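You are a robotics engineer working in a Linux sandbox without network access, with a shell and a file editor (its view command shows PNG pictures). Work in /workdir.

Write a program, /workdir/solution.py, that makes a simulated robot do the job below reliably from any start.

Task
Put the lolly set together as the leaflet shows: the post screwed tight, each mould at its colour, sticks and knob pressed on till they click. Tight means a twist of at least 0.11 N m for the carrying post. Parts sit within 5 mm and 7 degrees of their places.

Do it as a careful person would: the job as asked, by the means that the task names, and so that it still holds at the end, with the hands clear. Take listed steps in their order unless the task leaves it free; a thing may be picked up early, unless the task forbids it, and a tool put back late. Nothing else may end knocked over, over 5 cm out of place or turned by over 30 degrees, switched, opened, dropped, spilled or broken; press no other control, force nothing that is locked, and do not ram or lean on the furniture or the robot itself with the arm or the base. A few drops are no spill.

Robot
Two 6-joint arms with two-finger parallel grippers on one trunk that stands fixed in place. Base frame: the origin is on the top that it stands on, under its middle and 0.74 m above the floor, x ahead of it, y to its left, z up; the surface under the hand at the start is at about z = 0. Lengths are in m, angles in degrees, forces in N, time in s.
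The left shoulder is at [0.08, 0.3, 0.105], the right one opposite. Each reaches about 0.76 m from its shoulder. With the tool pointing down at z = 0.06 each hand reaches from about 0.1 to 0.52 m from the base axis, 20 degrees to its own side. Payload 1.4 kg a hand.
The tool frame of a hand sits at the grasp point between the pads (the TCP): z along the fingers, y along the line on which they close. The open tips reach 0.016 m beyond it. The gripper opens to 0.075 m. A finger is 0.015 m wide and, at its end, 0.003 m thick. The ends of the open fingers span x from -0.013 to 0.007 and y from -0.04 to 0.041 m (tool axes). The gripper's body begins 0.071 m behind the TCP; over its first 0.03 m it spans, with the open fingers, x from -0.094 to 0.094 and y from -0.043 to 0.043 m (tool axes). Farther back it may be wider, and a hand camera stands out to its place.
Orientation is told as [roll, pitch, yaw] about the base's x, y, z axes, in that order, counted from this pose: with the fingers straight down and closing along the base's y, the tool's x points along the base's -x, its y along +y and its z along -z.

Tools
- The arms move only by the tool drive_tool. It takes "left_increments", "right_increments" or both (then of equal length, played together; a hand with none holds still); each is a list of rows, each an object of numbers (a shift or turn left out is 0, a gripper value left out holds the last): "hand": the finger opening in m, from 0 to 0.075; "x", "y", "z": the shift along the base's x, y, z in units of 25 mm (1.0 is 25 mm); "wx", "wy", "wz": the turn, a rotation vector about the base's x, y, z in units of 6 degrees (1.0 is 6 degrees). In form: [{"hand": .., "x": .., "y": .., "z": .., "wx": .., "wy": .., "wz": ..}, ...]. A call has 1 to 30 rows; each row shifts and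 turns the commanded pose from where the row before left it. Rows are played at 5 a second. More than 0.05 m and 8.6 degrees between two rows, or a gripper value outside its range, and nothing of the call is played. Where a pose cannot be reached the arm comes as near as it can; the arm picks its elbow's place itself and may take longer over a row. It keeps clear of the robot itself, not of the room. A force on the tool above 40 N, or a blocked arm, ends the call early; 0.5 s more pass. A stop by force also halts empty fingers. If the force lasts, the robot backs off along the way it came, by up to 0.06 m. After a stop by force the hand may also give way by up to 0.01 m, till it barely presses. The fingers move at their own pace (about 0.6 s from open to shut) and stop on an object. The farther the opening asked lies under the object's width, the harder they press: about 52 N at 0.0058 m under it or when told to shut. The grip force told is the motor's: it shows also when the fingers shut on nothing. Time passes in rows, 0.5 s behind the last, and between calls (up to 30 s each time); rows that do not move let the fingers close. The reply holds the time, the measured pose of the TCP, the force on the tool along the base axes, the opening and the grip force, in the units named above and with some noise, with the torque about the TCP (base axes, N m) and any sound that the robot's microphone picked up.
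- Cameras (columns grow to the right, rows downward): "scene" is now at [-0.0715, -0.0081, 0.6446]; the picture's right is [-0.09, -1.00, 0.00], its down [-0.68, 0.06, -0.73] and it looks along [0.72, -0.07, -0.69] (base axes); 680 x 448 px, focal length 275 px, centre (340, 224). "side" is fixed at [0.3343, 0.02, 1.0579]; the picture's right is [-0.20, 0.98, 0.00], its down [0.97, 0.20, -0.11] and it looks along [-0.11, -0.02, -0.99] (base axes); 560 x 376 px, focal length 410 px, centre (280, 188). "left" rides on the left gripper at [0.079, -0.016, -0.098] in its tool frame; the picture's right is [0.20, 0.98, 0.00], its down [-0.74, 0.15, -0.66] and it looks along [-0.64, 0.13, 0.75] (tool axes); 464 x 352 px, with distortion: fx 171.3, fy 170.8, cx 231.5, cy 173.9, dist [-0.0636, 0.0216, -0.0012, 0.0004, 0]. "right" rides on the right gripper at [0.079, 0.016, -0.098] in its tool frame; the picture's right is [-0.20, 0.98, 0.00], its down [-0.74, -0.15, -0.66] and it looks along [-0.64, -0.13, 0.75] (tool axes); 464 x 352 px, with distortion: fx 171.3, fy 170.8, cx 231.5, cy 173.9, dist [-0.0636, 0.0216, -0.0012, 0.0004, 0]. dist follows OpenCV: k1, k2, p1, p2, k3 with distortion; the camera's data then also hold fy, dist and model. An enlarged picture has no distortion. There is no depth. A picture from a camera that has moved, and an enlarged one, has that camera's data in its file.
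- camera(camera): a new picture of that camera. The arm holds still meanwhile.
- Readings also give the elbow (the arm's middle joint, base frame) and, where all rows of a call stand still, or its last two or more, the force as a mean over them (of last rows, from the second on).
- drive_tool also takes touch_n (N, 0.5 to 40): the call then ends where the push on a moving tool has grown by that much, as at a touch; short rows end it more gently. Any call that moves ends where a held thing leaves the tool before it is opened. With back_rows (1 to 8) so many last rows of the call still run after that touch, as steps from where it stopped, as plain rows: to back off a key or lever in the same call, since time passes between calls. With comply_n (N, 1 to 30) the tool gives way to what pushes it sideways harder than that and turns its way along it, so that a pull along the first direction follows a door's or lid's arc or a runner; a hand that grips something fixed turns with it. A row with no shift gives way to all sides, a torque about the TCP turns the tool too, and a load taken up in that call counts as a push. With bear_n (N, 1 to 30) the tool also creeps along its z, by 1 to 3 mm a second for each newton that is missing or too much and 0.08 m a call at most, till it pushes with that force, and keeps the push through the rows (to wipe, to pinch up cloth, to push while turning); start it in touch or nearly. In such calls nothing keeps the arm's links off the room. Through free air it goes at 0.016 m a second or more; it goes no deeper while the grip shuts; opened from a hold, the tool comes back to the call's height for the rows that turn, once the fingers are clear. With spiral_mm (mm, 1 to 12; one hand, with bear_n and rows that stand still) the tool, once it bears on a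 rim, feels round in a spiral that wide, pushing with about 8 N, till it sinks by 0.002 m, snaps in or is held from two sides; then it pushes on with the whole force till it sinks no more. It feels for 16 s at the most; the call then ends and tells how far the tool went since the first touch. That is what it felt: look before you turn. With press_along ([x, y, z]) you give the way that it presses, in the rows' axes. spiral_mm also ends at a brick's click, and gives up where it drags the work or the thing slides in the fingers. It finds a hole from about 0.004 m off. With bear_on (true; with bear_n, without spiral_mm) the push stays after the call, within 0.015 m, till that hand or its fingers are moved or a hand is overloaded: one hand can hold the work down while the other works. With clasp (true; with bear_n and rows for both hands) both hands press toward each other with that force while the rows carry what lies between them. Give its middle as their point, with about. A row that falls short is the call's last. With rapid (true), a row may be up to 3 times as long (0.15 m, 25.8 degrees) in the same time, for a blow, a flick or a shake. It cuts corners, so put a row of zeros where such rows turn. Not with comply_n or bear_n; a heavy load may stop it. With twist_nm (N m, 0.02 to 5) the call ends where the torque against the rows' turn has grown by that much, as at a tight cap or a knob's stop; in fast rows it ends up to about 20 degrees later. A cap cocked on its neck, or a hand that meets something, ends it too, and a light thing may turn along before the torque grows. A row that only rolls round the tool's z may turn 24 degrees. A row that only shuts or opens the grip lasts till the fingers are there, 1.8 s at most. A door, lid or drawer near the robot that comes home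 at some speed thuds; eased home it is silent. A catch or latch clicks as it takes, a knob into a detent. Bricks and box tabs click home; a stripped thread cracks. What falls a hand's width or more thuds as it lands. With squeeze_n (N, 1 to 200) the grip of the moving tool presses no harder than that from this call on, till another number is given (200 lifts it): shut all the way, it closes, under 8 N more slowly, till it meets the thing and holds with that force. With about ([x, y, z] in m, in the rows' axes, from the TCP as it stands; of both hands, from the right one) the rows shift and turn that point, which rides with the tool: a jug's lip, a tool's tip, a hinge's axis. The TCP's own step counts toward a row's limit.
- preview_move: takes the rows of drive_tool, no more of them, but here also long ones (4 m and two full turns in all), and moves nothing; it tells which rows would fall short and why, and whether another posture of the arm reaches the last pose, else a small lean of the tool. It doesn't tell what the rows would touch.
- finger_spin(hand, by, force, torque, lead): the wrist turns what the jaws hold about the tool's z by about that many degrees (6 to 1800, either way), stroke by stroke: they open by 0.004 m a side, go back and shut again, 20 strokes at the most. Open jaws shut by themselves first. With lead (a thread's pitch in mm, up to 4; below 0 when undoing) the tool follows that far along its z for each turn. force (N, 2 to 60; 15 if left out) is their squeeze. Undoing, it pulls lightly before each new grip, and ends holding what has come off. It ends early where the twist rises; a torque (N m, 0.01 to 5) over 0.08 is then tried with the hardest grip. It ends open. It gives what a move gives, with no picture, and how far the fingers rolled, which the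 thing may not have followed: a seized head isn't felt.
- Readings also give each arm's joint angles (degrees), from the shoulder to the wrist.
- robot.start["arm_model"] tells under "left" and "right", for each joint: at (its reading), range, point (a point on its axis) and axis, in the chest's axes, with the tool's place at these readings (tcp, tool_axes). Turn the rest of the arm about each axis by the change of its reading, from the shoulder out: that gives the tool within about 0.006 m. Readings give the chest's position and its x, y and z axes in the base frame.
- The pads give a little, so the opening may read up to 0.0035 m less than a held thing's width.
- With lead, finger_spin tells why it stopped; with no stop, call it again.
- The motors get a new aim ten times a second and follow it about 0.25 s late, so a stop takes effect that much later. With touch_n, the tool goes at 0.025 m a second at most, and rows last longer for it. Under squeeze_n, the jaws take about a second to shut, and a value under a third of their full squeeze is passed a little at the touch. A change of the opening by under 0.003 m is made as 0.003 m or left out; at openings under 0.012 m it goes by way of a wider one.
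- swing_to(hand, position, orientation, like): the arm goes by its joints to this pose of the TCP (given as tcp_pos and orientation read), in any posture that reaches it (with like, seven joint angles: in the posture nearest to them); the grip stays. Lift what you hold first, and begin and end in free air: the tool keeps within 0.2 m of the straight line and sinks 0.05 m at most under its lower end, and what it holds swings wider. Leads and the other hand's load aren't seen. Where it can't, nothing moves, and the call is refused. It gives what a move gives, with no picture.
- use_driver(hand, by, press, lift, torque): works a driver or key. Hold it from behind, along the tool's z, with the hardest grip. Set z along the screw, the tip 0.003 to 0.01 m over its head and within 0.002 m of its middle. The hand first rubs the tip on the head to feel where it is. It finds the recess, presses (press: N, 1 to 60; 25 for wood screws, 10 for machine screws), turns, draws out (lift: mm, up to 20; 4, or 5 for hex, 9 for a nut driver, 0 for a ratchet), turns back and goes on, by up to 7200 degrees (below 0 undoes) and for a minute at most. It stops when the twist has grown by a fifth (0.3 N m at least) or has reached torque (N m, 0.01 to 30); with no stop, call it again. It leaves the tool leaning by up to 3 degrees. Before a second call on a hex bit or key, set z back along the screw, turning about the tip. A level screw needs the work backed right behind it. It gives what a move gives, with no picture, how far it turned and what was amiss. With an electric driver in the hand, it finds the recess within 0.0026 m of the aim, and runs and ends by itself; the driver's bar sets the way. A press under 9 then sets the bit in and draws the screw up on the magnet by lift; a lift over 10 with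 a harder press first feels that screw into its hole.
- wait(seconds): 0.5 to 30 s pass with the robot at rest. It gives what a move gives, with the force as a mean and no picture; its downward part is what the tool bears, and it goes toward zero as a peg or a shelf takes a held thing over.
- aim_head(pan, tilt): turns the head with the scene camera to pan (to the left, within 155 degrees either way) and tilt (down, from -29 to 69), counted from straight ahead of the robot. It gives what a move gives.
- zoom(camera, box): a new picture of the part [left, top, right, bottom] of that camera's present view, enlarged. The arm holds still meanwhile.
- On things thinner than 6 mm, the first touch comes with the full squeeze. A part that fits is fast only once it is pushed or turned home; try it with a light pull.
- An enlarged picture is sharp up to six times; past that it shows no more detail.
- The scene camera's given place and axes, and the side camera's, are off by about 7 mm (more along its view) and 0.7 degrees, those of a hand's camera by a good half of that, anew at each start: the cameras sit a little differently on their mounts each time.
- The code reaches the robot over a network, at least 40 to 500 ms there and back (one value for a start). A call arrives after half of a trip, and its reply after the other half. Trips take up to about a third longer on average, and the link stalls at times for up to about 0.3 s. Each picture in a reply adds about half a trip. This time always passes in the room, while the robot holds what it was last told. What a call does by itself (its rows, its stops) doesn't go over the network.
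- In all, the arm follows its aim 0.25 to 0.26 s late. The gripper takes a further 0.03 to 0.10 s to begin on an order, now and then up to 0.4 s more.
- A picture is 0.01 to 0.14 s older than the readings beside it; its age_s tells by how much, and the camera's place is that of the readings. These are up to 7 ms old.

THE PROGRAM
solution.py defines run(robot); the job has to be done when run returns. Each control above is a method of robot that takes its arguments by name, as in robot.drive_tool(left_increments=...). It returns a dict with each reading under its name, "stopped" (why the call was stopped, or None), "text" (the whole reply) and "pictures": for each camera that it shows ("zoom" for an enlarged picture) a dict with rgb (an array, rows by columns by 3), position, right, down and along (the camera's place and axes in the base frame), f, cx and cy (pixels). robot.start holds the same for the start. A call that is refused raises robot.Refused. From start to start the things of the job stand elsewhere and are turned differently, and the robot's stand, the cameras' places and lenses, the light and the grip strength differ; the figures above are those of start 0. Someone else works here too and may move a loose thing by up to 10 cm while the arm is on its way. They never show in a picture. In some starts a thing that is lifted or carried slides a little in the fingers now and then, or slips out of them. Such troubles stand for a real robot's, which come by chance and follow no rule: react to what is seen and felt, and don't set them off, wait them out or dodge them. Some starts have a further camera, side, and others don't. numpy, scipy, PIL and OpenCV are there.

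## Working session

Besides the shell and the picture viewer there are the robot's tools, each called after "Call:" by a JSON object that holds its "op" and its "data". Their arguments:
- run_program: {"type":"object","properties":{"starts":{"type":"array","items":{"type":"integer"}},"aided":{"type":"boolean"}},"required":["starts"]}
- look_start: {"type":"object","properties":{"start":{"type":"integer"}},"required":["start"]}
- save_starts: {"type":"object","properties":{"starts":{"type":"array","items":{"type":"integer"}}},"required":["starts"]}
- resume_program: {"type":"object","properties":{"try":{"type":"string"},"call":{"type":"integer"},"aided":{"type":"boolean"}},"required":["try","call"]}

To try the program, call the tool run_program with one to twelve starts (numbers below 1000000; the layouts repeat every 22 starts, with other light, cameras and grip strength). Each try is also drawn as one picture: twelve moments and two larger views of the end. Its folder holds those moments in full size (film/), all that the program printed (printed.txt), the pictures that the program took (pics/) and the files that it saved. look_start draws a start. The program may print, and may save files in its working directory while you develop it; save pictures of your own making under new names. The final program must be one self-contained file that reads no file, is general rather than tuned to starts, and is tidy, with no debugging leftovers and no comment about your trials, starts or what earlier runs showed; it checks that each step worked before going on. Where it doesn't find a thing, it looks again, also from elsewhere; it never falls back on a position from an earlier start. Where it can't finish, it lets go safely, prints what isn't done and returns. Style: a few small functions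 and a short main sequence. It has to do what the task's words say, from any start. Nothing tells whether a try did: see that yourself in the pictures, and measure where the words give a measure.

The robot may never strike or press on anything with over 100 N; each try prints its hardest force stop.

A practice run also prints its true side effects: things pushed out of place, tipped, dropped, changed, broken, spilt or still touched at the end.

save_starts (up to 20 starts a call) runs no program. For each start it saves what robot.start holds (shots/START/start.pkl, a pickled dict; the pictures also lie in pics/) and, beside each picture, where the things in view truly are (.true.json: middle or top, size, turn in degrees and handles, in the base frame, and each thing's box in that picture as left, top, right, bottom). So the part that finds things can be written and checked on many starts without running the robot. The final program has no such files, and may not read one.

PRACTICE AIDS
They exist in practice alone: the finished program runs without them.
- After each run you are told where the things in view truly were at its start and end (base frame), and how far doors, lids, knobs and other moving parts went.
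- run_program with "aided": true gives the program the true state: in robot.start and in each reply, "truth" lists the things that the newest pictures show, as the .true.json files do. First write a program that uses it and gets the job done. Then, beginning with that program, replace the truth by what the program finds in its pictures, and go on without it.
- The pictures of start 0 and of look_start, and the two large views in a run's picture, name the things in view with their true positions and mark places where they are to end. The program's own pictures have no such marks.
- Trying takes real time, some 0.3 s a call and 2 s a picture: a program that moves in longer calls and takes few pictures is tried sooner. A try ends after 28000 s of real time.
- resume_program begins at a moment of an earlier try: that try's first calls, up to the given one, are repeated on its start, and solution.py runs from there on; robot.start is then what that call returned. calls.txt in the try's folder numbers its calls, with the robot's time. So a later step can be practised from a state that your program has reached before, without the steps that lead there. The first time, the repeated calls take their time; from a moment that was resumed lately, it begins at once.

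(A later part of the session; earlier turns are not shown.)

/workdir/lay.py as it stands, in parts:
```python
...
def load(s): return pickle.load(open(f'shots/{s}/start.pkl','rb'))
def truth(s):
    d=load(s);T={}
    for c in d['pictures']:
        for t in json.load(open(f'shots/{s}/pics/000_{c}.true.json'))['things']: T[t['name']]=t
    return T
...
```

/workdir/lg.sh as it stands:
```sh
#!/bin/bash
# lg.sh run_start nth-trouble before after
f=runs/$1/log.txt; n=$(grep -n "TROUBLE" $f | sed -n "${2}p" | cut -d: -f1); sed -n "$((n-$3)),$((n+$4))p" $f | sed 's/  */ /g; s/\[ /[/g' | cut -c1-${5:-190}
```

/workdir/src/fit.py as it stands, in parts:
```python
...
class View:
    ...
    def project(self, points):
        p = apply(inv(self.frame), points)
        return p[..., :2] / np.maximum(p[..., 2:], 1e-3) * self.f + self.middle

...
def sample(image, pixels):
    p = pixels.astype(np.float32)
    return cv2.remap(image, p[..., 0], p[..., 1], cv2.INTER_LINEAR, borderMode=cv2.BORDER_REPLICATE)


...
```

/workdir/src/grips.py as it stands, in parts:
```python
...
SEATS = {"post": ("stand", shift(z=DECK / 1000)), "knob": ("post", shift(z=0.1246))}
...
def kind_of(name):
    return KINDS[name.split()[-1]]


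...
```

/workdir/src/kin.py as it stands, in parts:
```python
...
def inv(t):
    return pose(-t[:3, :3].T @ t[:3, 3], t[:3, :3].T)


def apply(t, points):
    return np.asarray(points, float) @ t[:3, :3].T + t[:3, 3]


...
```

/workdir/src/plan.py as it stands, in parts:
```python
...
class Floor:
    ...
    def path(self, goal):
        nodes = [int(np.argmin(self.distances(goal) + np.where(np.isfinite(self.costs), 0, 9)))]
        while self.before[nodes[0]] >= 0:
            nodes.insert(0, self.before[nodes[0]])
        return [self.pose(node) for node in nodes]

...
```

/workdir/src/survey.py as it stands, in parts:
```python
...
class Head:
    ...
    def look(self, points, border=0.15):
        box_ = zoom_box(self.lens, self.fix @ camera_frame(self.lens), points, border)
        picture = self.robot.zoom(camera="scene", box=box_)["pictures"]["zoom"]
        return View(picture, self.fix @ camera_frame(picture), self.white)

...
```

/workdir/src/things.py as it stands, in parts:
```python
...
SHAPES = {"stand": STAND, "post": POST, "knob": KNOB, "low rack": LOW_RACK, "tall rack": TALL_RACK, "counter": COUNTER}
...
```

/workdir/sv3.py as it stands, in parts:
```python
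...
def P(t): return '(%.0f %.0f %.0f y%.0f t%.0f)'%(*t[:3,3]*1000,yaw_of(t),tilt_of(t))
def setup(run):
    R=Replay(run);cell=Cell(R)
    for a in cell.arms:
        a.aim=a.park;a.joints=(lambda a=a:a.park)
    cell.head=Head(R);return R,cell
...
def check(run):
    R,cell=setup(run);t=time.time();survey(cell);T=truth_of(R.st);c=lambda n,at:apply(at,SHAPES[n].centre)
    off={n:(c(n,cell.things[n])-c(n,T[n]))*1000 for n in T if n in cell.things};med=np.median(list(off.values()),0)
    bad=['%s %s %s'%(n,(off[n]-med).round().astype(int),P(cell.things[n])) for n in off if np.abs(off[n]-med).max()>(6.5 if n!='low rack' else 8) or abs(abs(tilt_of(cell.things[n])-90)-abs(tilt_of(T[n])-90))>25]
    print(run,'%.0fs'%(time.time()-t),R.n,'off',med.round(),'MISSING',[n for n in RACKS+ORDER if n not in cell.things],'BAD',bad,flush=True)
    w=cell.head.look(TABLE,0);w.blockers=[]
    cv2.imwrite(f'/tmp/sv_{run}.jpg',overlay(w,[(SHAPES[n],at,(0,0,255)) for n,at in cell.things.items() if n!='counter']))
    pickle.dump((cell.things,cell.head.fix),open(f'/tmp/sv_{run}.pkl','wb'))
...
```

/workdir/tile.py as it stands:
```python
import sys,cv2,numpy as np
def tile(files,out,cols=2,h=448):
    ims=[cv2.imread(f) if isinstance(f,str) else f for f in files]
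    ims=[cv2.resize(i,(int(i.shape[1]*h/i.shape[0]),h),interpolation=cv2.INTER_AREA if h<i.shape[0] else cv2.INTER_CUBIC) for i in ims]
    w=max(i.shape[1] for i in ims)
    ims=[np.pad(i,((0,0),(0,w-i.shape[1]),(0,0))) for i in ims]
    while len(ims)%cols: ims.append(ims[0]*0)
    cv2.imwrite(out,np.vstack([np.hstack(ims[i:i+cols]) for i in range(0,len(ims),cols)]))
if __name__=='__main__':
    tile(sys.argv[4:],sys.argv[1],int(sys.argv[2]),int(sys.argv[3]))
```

```bash
cd /workdir && ls runs/025_start25/d00* runs/025_start29/d00[1-4]* runs/025_start36/d00[1-4]*; python tile.py /tmp/t.jpg 2 380 runs/025_start25/d004* runs/025_start35/d004* runs/025_start29/d003* runs/025_start36/d003*
```

```text
runs/025_start25/d001_locate_3.9s_stand.jpg
runs/025_start25/d002_locate_2.3s_low_rack.jpg
runs/025_start25/d003_lost_tall_rack.jpg
runs/025_start25/d004_lost_tall_rack.jpg
runs/025_start25/d005_locate_6.7s_post.jpg
runs/025_start25/d006_locate_16.2s_knob.jpg
runs/025_start25/d007_locate_4.8s_yellow_mould.jpg
runs/025_start25/d008_locate_4.0s_orange_mould.jpg
runs/025_start25/d009_locate_4.0s_red_mould.jpg
runs/025_start29/d001_locate_3.9s_stand.jpg
runs/025_start29/d002_lost_low_rack.jpg
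runs/025_start29/d003_lost_low_rack.jpg
runs/025_start29/d004_locate_1.1s_tall_rack.jpg
runs/025_start36/d001_locate_4.4s_stand.jpg
runs/025_start36/d002_lost_low_rack.jpg
runs/025_start36/d003_lost_low_rack.jpg
runs/025_start36/d004_locate_2.0s_tall_rack.jpg
```

View /tmp/t.jpg

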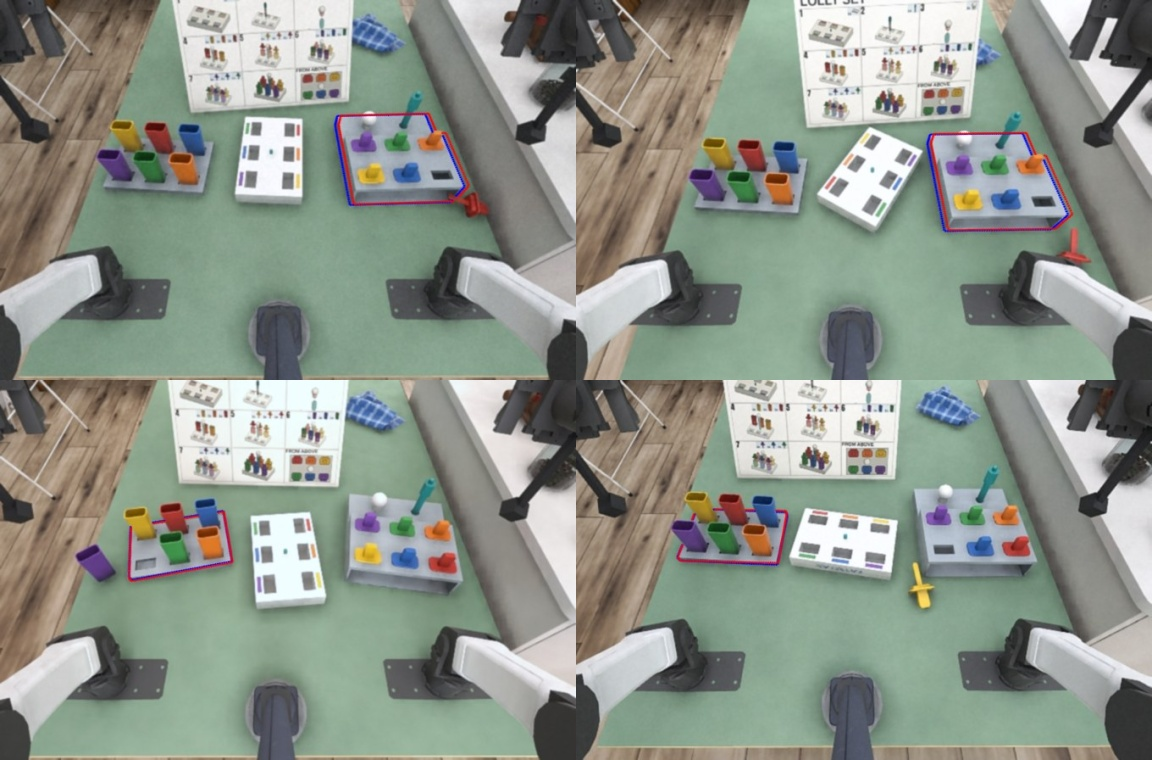

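```bash
cd /workdir && cat > rk.py <<'EOF'
from sv3 import *
ims=[]
for run,name,z,hw in [('025_start44','tall rack',64,130),('025_start27','tall rack',64,130),('025_start29','low rack',14,130),('025_start30','low rack',14,130)]:
    if not os.path.exists(f'/tmp/sv_{run}.pkl'): check(run)
    R,cell=setup(run);things,cell.head.fix=pickle.load(open(f'/tmp/sv_{run}.pkl','rb'))
    at=things[name];print(run,P(at),[(n,(inv(at)@things[n])[:3,3].round(4)*1000) for n in things if n in SEATS and kind_of(n).rack==name])
    v=cell.head.look(apply(at,SHAPES[name].corners),.1)
    y,x=np.meshgrid(np.arange(130,-130,-.5),np.arange(-130,130,.5),indexing='ij')
    im=np.clip(sample(v.rgb,v.project(apply(at,np.dstack([x,y,0*x+z])/1000)))*1.2,0,255).astype('u1')[:,:,::-1].copy()
    for k in range(-120,121,10):
        for j in range(-120,121,10): cv2.circle(im,(int((k+130)*2),int((130-j)*2)),1 if k%50 or j%50 else 2,(0,0,255),-1)
    ims.append(im)
tile(ims,'/tmp/t.jpg',2,520)
EOF
python rk.py
```

```text
025_start44 21s 21 off [10.  7. -0.] MISSING [] BAD []
025_start44 (372 -283 -0 y-94 t1) [('yellow stick', array([-163.2,  -71.7,   16.2])), ('orange stick', array([73.6, -6.4, 64. ])), ('red stick', array([ 73. , -87.2,  63.9])), ('purple stick', array([-74.6,  -6.7,  64. ])), ('blue stick', array([ -1. , -87.2,  64. ])), ('green stick', array([-0.6, -6.6, 64. ])), ('post', array([44.8, 76.6,  4. ])), ('knob', array([-45.7,  76.4,  34.8]))]
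025_start27 (313 -321 -0 y-90 t0) [('yellow stick', array([-72.7, -86.5,  64. ])), ('orange stick', array([75.3, -6.3, 64. ])), ('red stick', array([ 109.7, -163.8,    9.9])), ('purple stick', array([-72.7,  -6.2,  64. ])), ('blue stick', array([  1.3, -86.6,  64. ])), ('green stick', array([ 1.3, -6.3, 64. ])), ('post', array([45.9, 77.2,  4. ])), ('knob', array([-444. ,  202.1,   14.8]))]
025_start29 (353 219 -0 y100 t0) [('yellow mould', array([ 73.5, -39.9,   5. ])), ('orange mould', array([-74.9,  40.5,   5. ])), ('red mould', array([ -0.8, -39.8,   5. ])), ('purple mould', array([161.3,  45.5,   0.2])), ('blue mould', array([-74.8, -39.7,   5. ])), ('green mould', array([-1.1, 40.4,  5. ]))]
025_start30 19s 21 off [ -8. -10.  -0.] MISSING [] BAD ['blue mould [ 28   9 -20] (379 155 37 y108 t101)']
025_start30 (364 238 -0 y-91 t0) [('yellow mould', array([-71.3,  31.9,   5. ])), ('orange mould', array([ 77.2, -48. ,   5. ])), ('red mould', array([ 2.9, 32. ,  4.9])), ('purple mould', array([-1.176e+02, -9.240e+01,  1.000e-01])), ('blue mould', array([83.1, 16.1, 37. ])), ('green mould', array([  3.1, -48.1,   5. ]))]
```

View /tmp/t.jpg

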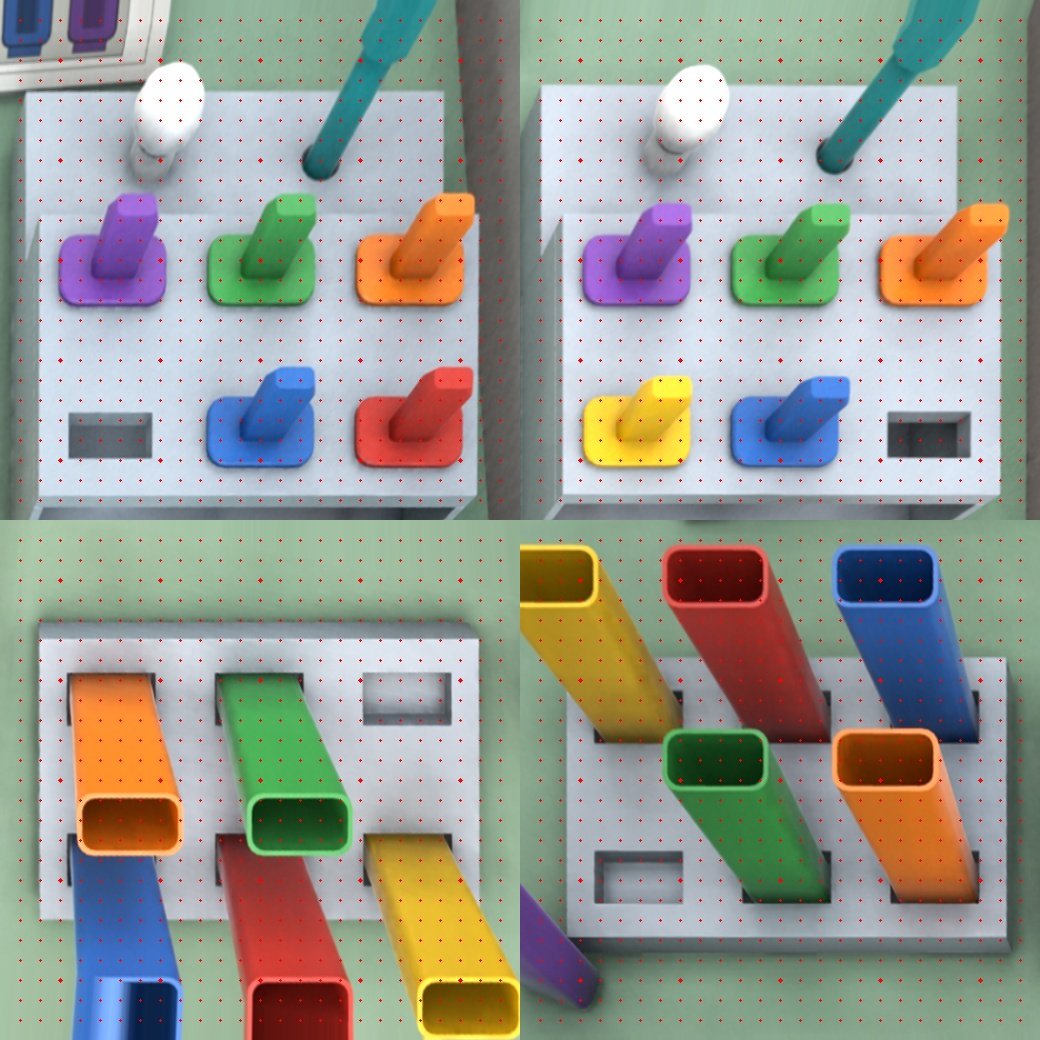

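```bash
cd /workdir && for s in 25 27 33 35; do grep "red stick" runs/025_start$s/log.txt | grep "fit\|LOCATE" | head -2 | sed 's/  */ /g' | cut -c1-200; done; python - <<'EOF'
from lay import *
for s in (0,3,5,11,12,13,14):
    print(s,[(n,t['centre'],t['yaw'],t['tilt'],t['size']) for n,t in truth(s).items() if t['tilt']>10])
EOF
python tile.py /tmp/t.jpg 2 330 $(for s in 25 27 33 35; do ls runs/025_start$s/d0*locate*red_stick* | head -1; done)
```

```text
 16.9 #25 fit locate 6.4s red stick pic 12 share 0.99 n 187/189 moved [-0.1 0.2 -0.1 | 0.1 0.1 -0.1] vs truth [2.9 -4.7 -0.3 | 0.1 0.1 -0.3]
 15.4 #23 fit locate 8.7s red stick pic 11 share 0.61 n 67/110 moved [-3.7 1.3 -3.9 | -10.3 -3.9 4.9] vs truth [6.1 -20.4 -9.6 | 8.4 23.1 -10.2]
1437.2 #581 fit hand5 red stick pic 79 share 0.19 n 37/197 moved [3.3 14.7 0.8 | -0.2 -0.7 8.4] vs truth [9.4 -5.7 -8.8 | 3.5 23.5 11.9]
 15.2 #25 LOCATE failed red stick 32 (152.5 -412.1 17.4 y-111.0 t108.0)
 15.2 #25 fit lost red stick pic 13 share 0.44 n 54/122 moved [-3.1 0.4 -0.0 | 0.0 -0.0 -4.7] vs truth [8.8 -8.8 -5.8 | 15.7 29.7 -13.4]
 16.1 #24 fit locate 4.1s red stick pic 12 share 0.57 n 69/120 moved [-2.6 -0.6 -4.7 | -6.1 -6.0 4.5] vs truth [8.4 -11.9 -10.4 | 6.5 24.7 -13.0]
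 648.2 #287 fit still=True red stick pic 34 share 0.58 n 74/128 moved [-0.8 -0.3 -0.0 | 0.0 -0.0 -0.1] vs truth [7.6 -12.1 -10.5 | 6.6 24.6 -13.0]
0 [('yellow lolly stick', [0.295, -0.126, 0.02], 118.0, 108, [0.053, 0.034, 0.095])]
3 [('red lolly stick', [0.246, -0.398, 0.02], -11.0, 108, [0.053, 0.034, 0.095])]
5 [('red lolly stick', [0.149, -0.414, 0.02], -118.0, 108, [0.053, 0.034, 0.095])]
11 []
12 [('yellow lolly stick', [0.196, -0.131, 0.02], -59.0, 108, [0.053, 0.034, 0.095])]
13 [('red lolly stick', [0.147, -0.422, 0.02], -104.0, 108, [0.053, 0.034, 0.095])]
14 [('yellow lolly stick', [0.227, -0.142, 0.02], -79.0, 108, [0.053, 0.034, 0.095])]
```

View /tmp/t.jpg

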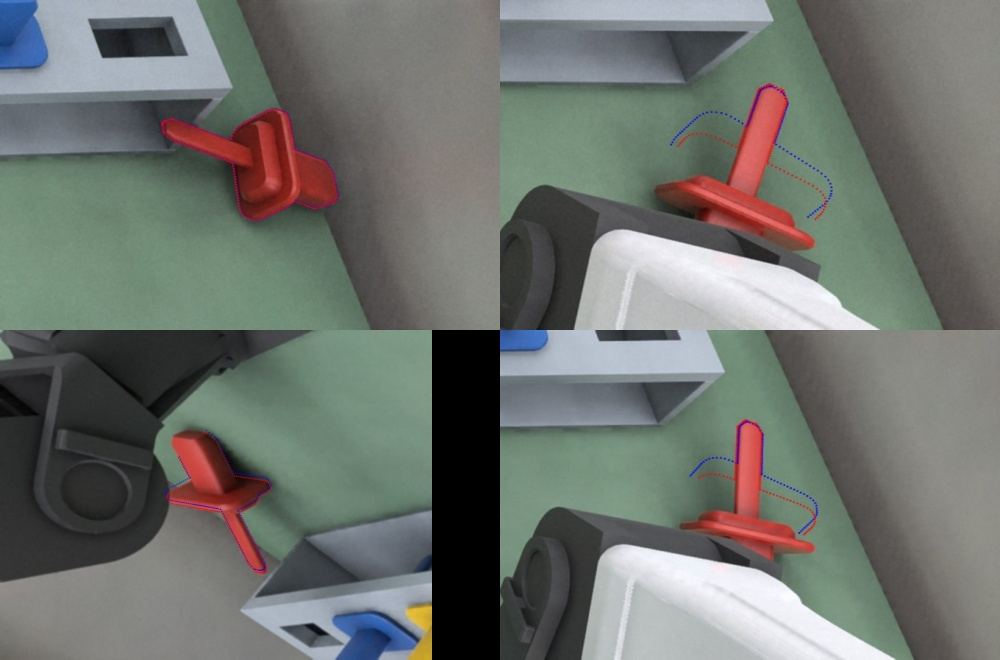

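```bash
cd /workdir && for s in 25 27 29 33 35 36 44 23 24 26 30 34; do echo == $s $(tail -1 runs/025_start$s/log.txt); grep -n "TROUBLE" runs/025_start$s/log.txt | sed 's/  */ /g' | cut -c1-130 | awk '{k=$0; sub(/^[^T]*/,"",k); if(k!=p) print; p=k}' | head -7; done
```

```text
== 25 729.0 #343 END real 1159s
175: 712.5 #292 TROUBLE in best_waystation there is no way to take the knob anywhere
== 27 1825.2 #713 END real 2608s
425:1437.2 #581 TROUBLE in take the red stick is not where it was
== 29 2729.6 #1227 END real 4671s
638:1868.8 #842 TROUBLE in lower the blue mould does not come down where it should
883:2479.6 #1101 TROUBLE in take the green mould is not where it was
938:2609.6 #1161 TROUBLE in fetch the green mould has shifted in the fingers
953:2629.0 #1172 TROUBLE in insert the green mould has shifted in the fingers
== 33 1926.3 #779 END real 2782s
411:1346.0 #587 TROUBLE in let_go the knob is not where it was
507:1627.2 #690 TROUBLE in take the right arm was held up: out of reach
== 35 753.8 #355 END real 1131s
175: 637.0 #281 TROUBLE in take the knob is not where it was
270: 753.8 #335 TROUBLE in best_waystation there is no way to take the knob anywhere
== 36 956.2 #447 END real 1367s
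248: 873.5 #378 TROUBLE in take the yellow mould is not where it was
310: 956.2 #423 TROUBLE in best_waystation there is no way to take the knob anywhere
== 44 2677.2 #1004 END real 4100s
== 23 2113.8 #923 END real 3284s
== 24 2230.3 #925 END real 3416s
== 26 2357.3 #1009 END real 3638s
177: 598.4 #295 TROUBLE in take the knob is not where it was
== 30 2479.9 #986 END real 3686s
== 34 2370.2 #992 END real 3712s
```

```bash
cd /workdir && ./lg.sh 025_start36 1 42 3 170; python tile.py /tmp/t.jpg 3 300 runs/025_start36/d04[3-8]*
```

```text
 742.5 #329 fit hand1 knob pic 36 share 0.95 n 102/107 moved [-1.2 0.5 -0.4 | -0.0 -0.2 -0.5] vs truth [18.3 2.5 -0.8 | 0.2 -0.0 -66.5]
 742.5 #329 > FETCH yellow mould
 742.5 #329 > BEST_STATION [yellow mould orange mould red mould]
 742.5 #329 < best_station (341.2 31.6 0.0 y48.6 t0.0) 4.3s
 742.5 #329 > CARRY_STAND (341.2 31.6 0.0 y48.6 t0.0)
 742.5 #329 > LONGEST_STROKE [(351.2 11.6 0.0 y-101.4 t0.0) (351.2 11.6 0.0 y-93.9 t0.0) (351.2 11.6 0.0 y-86.4 t0.0)]
 742.5 #329 < longest_stroke [left tilt40 w34 cost0.0 [(351.2 11.6 0.0 y-101.4 t0.0) (351.2 11.6 0.0 y-93.9 t0.0) (351.2 11.6 0.0 y-86.4 t0.0)]] 0.1s
 742.5 #329 > TAKE knob left tilt40 w34 cost0.0
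 742.5 #329 route r 2 0.1s [-12. -35. 100. 48. 0. 0.]
 753.7 #331 route l 1 0.0s [-37. 16. 67. 75. 36. 57.]
 764.3 #335 fit hand1 knob pic 37 share 0.98 n 108/110 moved [-0.3 -0.7 0.9 | 0.3 -0.1 1.1] vs truth [18.9 0.9 -0.0 | 0.3 0.1 -66.3]
 767.2 #336 slid l z221 [1.5 -1.0 0.8 | -0.2 -0.2 -0.0] F[1.4 -0.8 1.3] M[0. 0. 0.02] dq[-0.06 -0.24 0.43 0.06 -0.09 -0.05] w49.6 push 0
 770.9 #337 slid l z186 [0.9 -0.1 -0.2 | -0.0 -0.1 -0.1] F[-0.8 0.6 0.1] M[0.02 -0.01 0.04] dq[-0.05 -0.12 0.11 0.02 0.02 -0.2 ] w49.6 push 0
 770.9 #338 fit hand1 knob pic 38 share 0.95 n 101/106 moved [0.3 0.1 -0.2 | -0.0 0.1 0.1] vs truth [19.2 1.0 -0.2 | 0.3 0.1 -66.2]
 780.0 #341 slid l z202 [-0.2 2.6 -1.6 | 0.4 0.2 0.1] F[-0.2 -0.3 -2.8] M[0.02 -0.01 0.02] dq[-0.21 -0.63 -0.86 -1.29 1.17 -0.18] w32.1 push -2
 792.2 #343 slid l z202 [-1.4 1.4 0.3 | 0.3 0.4 0.0] F[-1.9 2.3 -5.6] M[-0.04 -0.03 -0.02] dq[-0.01 -0.67 -0.34 -1.45 -1.15 0.02] w32.1 push -2
 795.6 #344 slid l z186 [-1.3 -0.4 0.1 | 0.2 0.2 -0.1] F[-0.4 0.5 -0.6] M[0.01 -0.05 0.01] dq[0.18 -0.26 0.43 -0.6 -0.04 0.16] w32.1 push 0
 795.6 #344 > LET_GO left:knob
 802.3 #347 slid l z220 [-0.4 0.6 1.9 | 0.1 -0.1 0.3] F[0.4 -0.1 -0.2] M[0.02 0.03 -0.04] dq[0.07 -0.2 0.7 -0.75 0.21 0.35] w50.2 push 0
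 805.3 #349 fit hand1 knob pic 39 share 0.92 n 101/110 moved [1.5 0.1 -0.4 | -0.7 0.6 1.3] vs truth [20.1 1.1 -0.8 | -1.0 0.8 -65.6]
 805.3 #350 fit hand1 stand pic 40 share 0.99 n 223/226 moved [-0.6 0.3 -0.0 | 0.0 0.0 0.3] vs truth [18.6 0.9 -0.0 | 0.0 0.0 0.4]
 805.3 #350 > LONGEST_STROKE [(340.6 21.9 0.0 y11.4 t0.0) (340.6 21.9 0.0 y18.9 t0.0) (340.6 21.9 0.0 y26.4 t0.0)]
 805.3 #350 < longest_stroke [left tilt30 w34 cost0.0 [(340.6 21.9 0.0 y11.4 t0.0) (340.6 21.9 0.0 y18.9 t0.0) (340.6 21.9 0.0 y26.4 t0.0)]] 0.1s
 805.3 #350 > TAKE knob left tilt30 w34 cost0.0
 805.3 #350 route l 3 0.1s [-46. 8. 75. 65. 6. 8.]
 817.9 #355 fit hand1 knob pic 41 share 1.00 n 109/109 moved [1.1 -0.3 0.7 | -0.1 0.1 3.4] vs truth [19.7 0.6 -0.3 | -0.2 0.0 -64.2]
 821.0 #356 slid l z221 [-0.9 0.0 -0.4 | 0.3 -0.1 -0.0] F[0.1 1.1 -0.5] M[-0.05 0. -0.04] dq[0.24 0.01 -0.04 -0.13 0.35 0.05] w50.2 push 0
 824.6 #357 slid l z186 [-0.1 0.1 -0.8 | 0.3 0.1 -0.3] F[-0.5 -0.4 -1. ] M[-0.03 -0.03 0.03] dq[0.02 -0.22 0.15 -0.24 -0.06 -0.32] w50.2 push 0
 824.6 #358 fit hand1 knob pic 42 share 0.93 n 102/110 moved [0.0 -0.7 -0.3 | 0.1 0.0 -0.1] vs truth [19.7 -0.1 -0.6 | -0.1 0.1 -64.3]
 833.6 #361 slid l z203 [-1.5 1.1 -3.3 | 0.5 0.5 -0.0] F[-0.2 0.2 -3. ] M[0. 0.04 -0.01] dq[0.04 -0.75 -1.08 -1.45 0.1 -0.01] w31.7 push -2
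 838.8 #362 slid l z203 [-1.0 1.3 -0.3 | 0.1 0.0 -0.4] F[-0.4 0. -4.5] M[-0.02 0.01 -0.03] dq[-0.03 -0.26 -1.13 -0.93 -0.43 -0.42] w31.7 push -2
 842.2 #363 slid l z187 [0.9 0.9 9.0 | 0.2 -1.8 -0.6] F[1. -4. 7.7] M[0.89 0.12 0.12] dq[0.42 0.68 0.86 -0.31 1.26 -0.83] w31.7 push 0
 842.2 #363 > LET_GO left:knob
 848.5 #366 slid l z221 [-0.0 -0.1 0.2 | 0.1 -0.1 0.0] F[-0.3 0.8 -1.3] M[-0.02 -0.02 0. ] dq[0.08 -0.01 0.05 -0.02 0.17 0.06] w49.8 push 0
 851.5 #368 fit hand1 knob pic 43 share 0.92 n 97/106 moved [2.9 -3.6 -3.0 | 2.8 0.6 1.2] vs truth [18.8 0.5 -0.2 | 3.5 1.0 -63.6]
 851.5 #369 fit hand5 stand pic 44 share 0.65 n 200/309 moved [7.7 5.2 0.6 | 0.0 -0.1 0.9] vs truth [21.3 -0.9 -6.4 | 0.0 -0.1 -0.2]
 851.5 #369 > TAKE yellow mould left tilt45 w46 cost1.1
 851.5 #369 route l 3 0.1s [11. -13. 124. 23. 10. 9.]
 866.3 #375 fit hand1 yellow mould pic 45 share 0.77 n 113/147 moved [-3.4 -2.9 4.2 | 0.3 1.4 0.4] vs truth [19.9 0.9 -0.8 | -2.1 0.7 -179.0]
 869.2 #376 slid l z131 [-0.3 -0.0 -2.9 | -0.1 0.3 -0.0] F[0.1 0.3 0.1] M[-0.01 0.05 0.01] dq[-0.02 -0.2 -0.38 0.31 -0.04 0. ] w61.7 push 0
 873.5 #377 slid l z81 [0.2 0.4 1.0 | 0.0 -0.2 0.0] F[-0.8 -0.5 -0.4] M[-0.01 -0.04 0.01] dq[-0.06 0.17 -0.04 0.12 -0.02 -0.02] w61.7 push 0
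 873.5 #378 fit hand1 yellow mould pic 46 share 0.00 n 0/76 moved [0.0 0.0 0.0 | 0.0 0.0 0.0] vs truth [19.9 0.9 -0.8 | -2.1 0.7 -179.0]
 873.5 #378 TROUBLE in take the yellow mould is not where it was
 873.5 #378 > GET_BEARINGS 
 873.5 #378 > FREE_HAND left:None
 880.8 #380 slid l z157 [-0.6 -0.9 -5.9 | -0.1 0.5 -0.0] F[0.1 -0.4 -1.8] M[0.03 -0.09 -0.04] dq[0.14 -0.26 -0.88 0.63 0.04 0.09] w61.7 push 0
```

View /tmp/t.jpg

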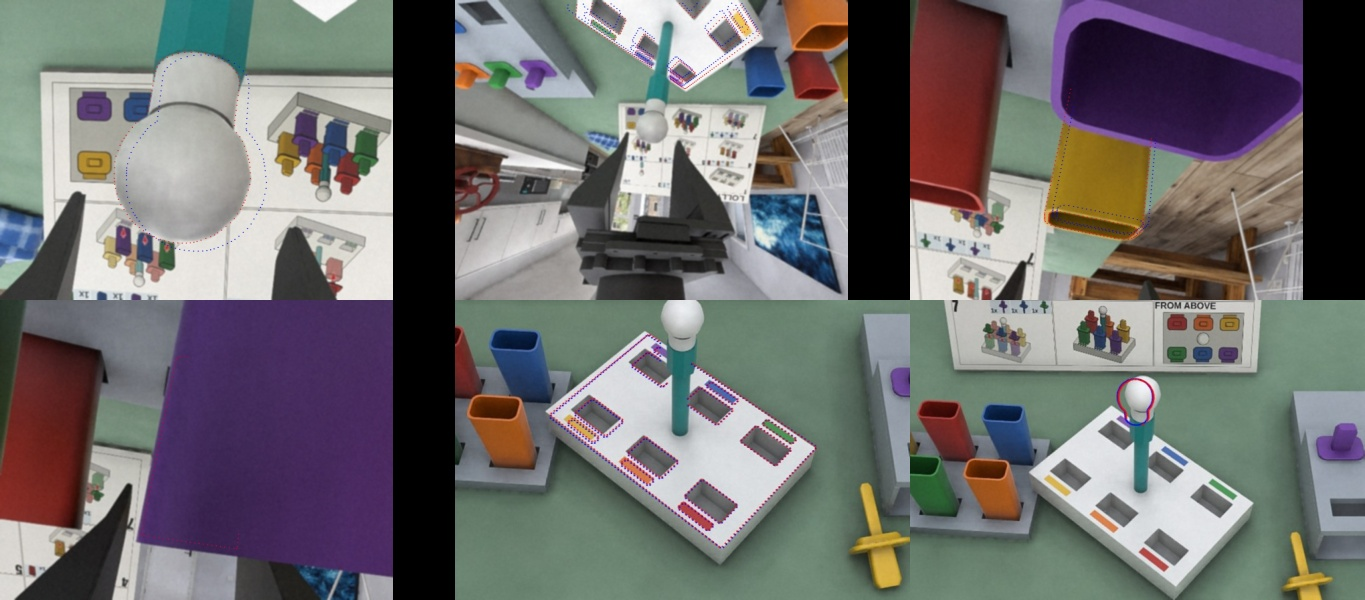

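```bash
cd /workdir && grep -n "mould" runs/025_start29/log.txt | grep "fit\|TAKE" | sed 's/  */ /g; s/\[ /[/g' | cut -c1-175 | sed -n 1,75p
```

```text
12: 14.0 #18 fit locate 1.8s yellow mould pic 7 share 0.80 n 162/202 moved [-1.0 -1.1 -0.0 | 0.0 -0.1 4.9] vs truth [9.3 2.6 -5.0 | 0.2 0.1 -179.8]
13: 14.0 #19 fit locate 2.5s orange mould pic 8 share 0.89 n 179/202 moved [-1.0 -0.1 -0.0 | 0.3 -0.1 -1.6] vs truth [8.3 1.4 -5.0 | 0.2 0.5 -178.8]
14: 14.0 #20 fit locate 3.5s red mould pic 9 share 0.86 n 157/182 moved [-0.5 -0.6 -0.0 | -0.0 -0.1 -10.1] vs truth [8.5 1.9 -5.0 | 0.2 -0.0 -179.5]
18: 14.0 #24 fit locate 2.1s purple mould pic 13 share 0.84 n 170/202 moved [-0.5 -0.3 -0.1 | 0.3 0.0 -0.1] vs truth [4.4 0.3 -0.1 | -0.1 0.5 -179.5]
19: 14.0 #25 fit locate 4.5s blue mould pic 14 share 0.55 n 98/178 moved [-2.5 0.1 0.0 | 0.0 0.0 12.0] vs truth [8.0 2.1 0.0 | 0.0 -0.0 152.8]
20: 14.0 #26 fit locate 2.9s green mould pic 15 share 0.72 n 145/202 moved [19.7 11.8 -28.4 | -0.4 1.0 -6.5] vs truth [27.9 13.8 -33.4 | -1.5 -0.4 -174.9]
239: 741.4 #369 > TAKE yellow mould left tilt35 w46 cost1.1
242: 756.3 #376 fit hand1 yellow mould pic 45 share 0.86 n 174/203 moved [-3.6 -2.5 4.1 | 0.2 -0.7 0.4] vs truth [5.7 0.1 -0.9 | 1.3 0.4 -179.4]
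245: 762.9 #379 fit hand1 yellow mould pic 46 share 0.67 n 135/203 moved [-0.1 1.2 1.7 | -0.1 0.1 0.0] vs truth [5.6 1.3 0.8 | 1.2 0.3 -179.4]
247: 782.1 #387 fit hand1 yellow mould pic 47 share 0.83 n 133/161 moved [-0.6 0.2 -0.3 | -0.6 1.3 0.1] vs truth [4.6 0.7 -0.3 | 2.2 0.1 179.5]
252: 794.9 #394 fit hand14 yellow mould pic 49 share 0.72 n 116/161 moved [-0.3 -0.1 0.4 | -0.3 0.0 0.0] vs truth [5.4 -2.0 -1.0 | -0.0 -0.5 -179.8]
271: 843.0 #415 fit hand1 yellow mould pic 51 share 0.78 n 118/151 moved [0.3 -1.3 -2.0 | 0.9 1.9 0.2] vs truth [5.8 -1.3 -2.1 | -2.3 1.9 -179.7]
274: 843.0 #415 > TAKE orange mould left tilt45 w46 cost2.2
276: 850.3 #418 fit hand5 orange mould pic 52 share 0.73 n 149/203 moved [-1.3 -1.2 4.0 | 0.3 -1.1 -0.1] vs truth [7.0 0.2 -1.1 | 1.8 1.0 -178.9]
279: 856.9 #421 fit hand1 orange mould pic 53 share 0.55 n 112/203 moved [-1.2 0.5 1.1 | -0.2 0.1 0.2] vs truth [5.8 0.7 0.0 | 1.7 0.6 -178.7]
281: 868.0 #426 fit hand1 orange mould pic 54 share 0.78 n 125/161 moved [-1.2 -0.9 0.4 | -1.5 1.1 0.1] vs truth [4.4 -0.2 0.3 | -0.7 -0.9 -179.7]
286: 877.1 #431 fit hand3 orange mould pic 56 share 0.88 n 98/111 moved [5.0 -4.1 -0.1 | -5.7 -6.7 -0.1] vs truth [6.0 -1.8 -0.1 | -2.1 0.4 -179.6]
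304: 922.8 #451 fit hand1 orange mould pic 58 share 0.75 n 114/151 moved [0.8 -0.6 -1.9 | 0.7 1.3 -1.2] vs truth [6.4 -1.3 -1.3 | 2.3 -1.1 179.3]
307: 922.8 #451 > TAKE red mould left tilt20 w27 cost1.2
309: 938.7 #458 fit hand1 red mould pic 59 share 0.86 n 175/203 moved [-6.1 -1.4 4.9 | 0.5 0.8 -0.1] vs truth [3.4 0.5 -0.1 | -1.0 0.8 -179.6]
312: 945.3 #461 fit hand1 red mould pic 60 share 0.82 n 165/202 moved [-0.0 0.4 0.5 | -0.1 0.0 -0.3] vs truth [3.4 0.9 0.4 | -1.0 0.7 -179.8]
314: 959.1 #467 fit hand14 red mould pic 61 share 0.71 n 106/149 moved [-0.6 0.9 0.8 | 0.6 0.3 0.3] vs truth [2.8 2.1 0.1 | -1.8 1.7 -179.4]
319: 974.2 #474 fit hand14 red mould pic 63 share 0.72 n 106/148 moved [-0.4 -0.7 -0.1 | -0.3 -0.1 0.1] vs truth [5.1 0.4 0.2 | 0.5 -0.2 -179.6]
373:1118.7 #535 fit hand1 red mould pic 65 share 0.98 n 156/159 moved [-2.2 -0.9 -0.0 | 1.4 0.3 -0.2] vs truth [4.4 0.2 0.4 | -0.3 2.2 -179.6]
407:1213.6 #576 fit hand1 yellow mould pic 75 share 0.98 n 137/140 moved [0.3 0.6 -0.2 | 0.9 0.2 0.8] vs truth [4.4 0.7 -0.2 | -0.3 1.4 -179.5]
443:1323.7 #620 fit hand1 orange mould pic 82 share 0.99 n 147/148 moved [0.3 1.3 -0.1 | 0.7 0.2 0.6] vs truth [4.7 1.0 -0.1 | -0.3 1.1 -179.6]
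481:1424.9 #662 fit hand1 red mould pic 89 share 1.00 n 143/143 moved [0.1 -0.1 -0.2 | 0.7 0.0 0.5] vs truth [3.4 -0.0 -0.2 | -0.1 1.2 -179.7]
505:1492.6 #686 > TAKE purple mould left tilt35 w46 cost1.6
508:1506.0 #691 fit hand1 purple mould pic 91 share 0.81 n 165/203 moved [-0.4 1.2 -0.3 | -0.2 -0.2 -0.6] vs truth [4.0 1.5 -0.4 | -0.2 -0.2 179.8]
511:1512.5 #694 fit hand1 purple mould pic 92 share 0.85 n 172/203 moved [0.1 0.2 0.8 | -0.3 0.3 0.1] vs truth [4.1 1.7 0.4 | 0.3 0.3 179.9]
513:1526.4 #700 fit hand1 purple mould pic 93 share 0.84 n 130/154 moved [-1.0 0.1 0.9 | -0.1 0.4 0.0] vs truth [3.5 2.0 0.2 | -1.3 -0.6 -179.9]
518:1537.5 #705 fit hand1 purple mould pic 95 share 0.82 n 124/152 moved [-1.0 -0.7 0.1 | 0.7 0.0 0.0] vs truth [2.2 -4.0 -0.3 | 0.6 0.3 0.7]
536:1583.4 #725 fit hand1 purple mould pic 97 share 0.89 n 134/151 moved [-0.7 -0.4 -1.6 | -0.0 0.2 0.3] vs truth [2.4 -2.5 -1.0 | -0.5 0.1 -0.4]
539:1583.4 #725 > TAKE blue mould left tilt45 w46 cost2.9
541:1595.8 #730 fit hand5 blue mould pic 98 share 0.69 n 135/197 moved [-0.1 -3.3 -2.2 | -0.9 -0.3 11.3] vs truth [8.9 -1.3 -2.2 | -0.6 1.3 178.1]
544:1604.9 #733 fit hand1 blue mould pic 99 share 0.65 n 131/203 moved [-2.8 2.3 2.1 | 0.6 0.1 0.5] vs truth [6.1 1.1 -0.1 | -0.4 0.4 178.6]
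546:1621.4 #740 fit hand1 blue mould pic 100 share 0.80 n 122/153 moved [-0.0 -0.1 -0.0 | -0.6 1.9 0.0] vs truth [4.7 -0.2 -0.3 | 3.0 1.1 177.8]
551:1636.0 #747 fit hand10 blue mould pic 102 share 0.85 n 93/110 moved [-3.5 -5.3 0.1 | -7.3 4.7 0.0] vs truth [2.1 -2.3 -0.2 | 1.3 -0.2 -1.4]
652:1893.2 #855 fit hand1 blue mould pic 108 share 0.87 n 96/110 moved [-0.1 -0.1 -0.2 | -0.7 0.7 0.0] vs truth [3.2 -2.5 0.5 | -0.5 0.8 -1.1]
748:2146.4 #958 fit still=True red mould pic 111 share 0.64 n 25/39 moved [0.3 -1.0 0.0 | -0.0 0.0 0.7] vs truth [3.9 -0.1 0.0 | -0.0 -0.0 -179.3]
756:2158.2 #965 fit hand1 blue mould pic 115 share 0.84 n 93/111 moved [0.2 0.3 -0.0 | -0.1 0.1 0.0] vs truth [2.1 -2.4 0.3 | -0.1 0.1 -1.0]
859:2430.9 #1078 fit hand1 blue mould pic 121 share 0.84 n 93/111 moved [0.1 -0.1 0.0 | 0.1 -0.1 0.0] vs truth [3.3 -1.7 0.1 | 0.2 -0.1 -0.8]
877:2470.9 #1096 fit hand1 blue mould pic 123 share 0.85 n 130/153 moved [-2.0 -1.6 -6.5 | -1.3 1.8 0.3] vs truth [2.1 -3.0 -0.6 | -0.4 0.2 -0.1]
880:2470.9 #1096 > TAKE green mould left tilt20 w27 cost1.1
882:2479.6 #1101 fit hand5 green mould pic 124 share 0.08 n 17/203 moved [-6.1 0.0 -0.1 | -0.0 -0.5 1.5] vs truth [24.8 11.8 -33.5 | -0.8 -0.6 -173.4]
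890:2492.4 #1107 fit still=True blue mould pic 126 share 0.63 n 81/129 moved [0.1 -0.1 -0.0 | -0.1 0.1 0.1] vs truth [4.1 -0.8 -0.0 | -0.1 0.1 0.4]
893:2492.4 #1110 fit locate 1.5s green mould pic 129 share 0.78 n 158/202 moved [20.3 12.4 -29.4 | -0.3 0.9 -11.9] vs truth [28.8 14.4 -34.4 | -1.5 -0.2 -179.4]
897:2492.4 #1110 > TAKE green mould left tilt20 w27 cost1.1
899:2504.6 #1114 fit hand5 green mould pic 130 share 0.08 n 17/202 moved [-11.9 0.8 -0.1 | -0.0 -0.9 -10.6] vs truth [21.9 16.2 -35.6 | 0.1 0.1 170.0]
909:2517.7 #1123 fit locate 1.6s green mould pic 134 share 0.64 n 94/146 moved [-3.7 -3.9 9.7 | -7.8 -7.4 -2.5] vs truth [2.8 -0.9 -0.5 | 109.0 23.8 128.9]
930:2569.8 #1144 > TAKE green mould left tilt70 w46 cost3.8
932:2580.8 #1149 fit hand5 green mould pic 139 share 0.63 n 79/126 moved [-2.7 1.7 -0.0 | -0.4 0.0 3.2] vs truth [0.1 -1.2 -0.5 | 109.2 36.9 133.6]
935:2587.8 #1152 fit hand1 green mould pic 140 share 0.57 n 76/133 moved [1.0 -0.2 0.1 | -0.0 -0.0 -0.2] vs truth [1.2 -1.4 -0.5 | 109.1 36.7 133.4]
937:2609.6 #1161 fit hand14 green mould pic 141 share 0.28 n 43/153 moved [-4.8 -1.5 -2.0 | -0.4 1.5 -0.3] vs truth [5.2 0.3 -4.7 | 81.2 36.3 148.3]
952:2629.0 #1172 fit hand14 green mould pic 146 share 0.20 n 23/114 moved [0.1 -1.4 -4.4 | -1.4 -0.2 -0.0] vs truth [0.4 3.1 1.4 | -1.4 -0.1 -6.0]
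967:2649.2 #1183 fit hand14 green mould pic 151 share 0.22 n 25/113 moved [-0.1 -0.9 -4.3 | -0.8 0.1 -0.0] vs truth [0.7 4.1 1.9 | -1.0 -0.1 -5.9]
982:2669.2 #1194 fit hand14 green mould pic 156 share 0.24 n 27/112 moved [1.3 -4.1 -3.8 | -4.7 -1.5 0.1] vs truth [-0.9 4.8 3.3 | 4.2 3.9 -5.9]
997:2689.1 #1205 fit hand14 green mould pic 161 share 0.29 n 32/112 moved [1.2 -4.0 -3.9 | -4.4 -1.3 0.1] vs truth [-1.6 4.7 2.5 | 3.9 3.8 -5.9]
1012:2709.5 #1216 fit hand14 green mould pic 166 share 0.30 n 34/112 moved [1.1 -3.7 -4.0 | -4.3 -1.3 0.2] vs truth [-1.2 5.6 3.0 | 4.2 4.0 -5.7]
1027:2729.6 #1227 fit hand14 green mould pic 171 share 0.30 n 34/112 moved [1.0 -3.5 -4.0 | -4.0 -1.2 0.2] vs truth [-1.4 6.2 2.3 | 4.4 4.1 -4.9]
```

```bash
cd /workdir && python tile.py /tmp/t.jpg 3 340 runs/025_start29/d0{46,53,61,98,99}* runs/025_start29/d102*
```

```text
(no output)
```

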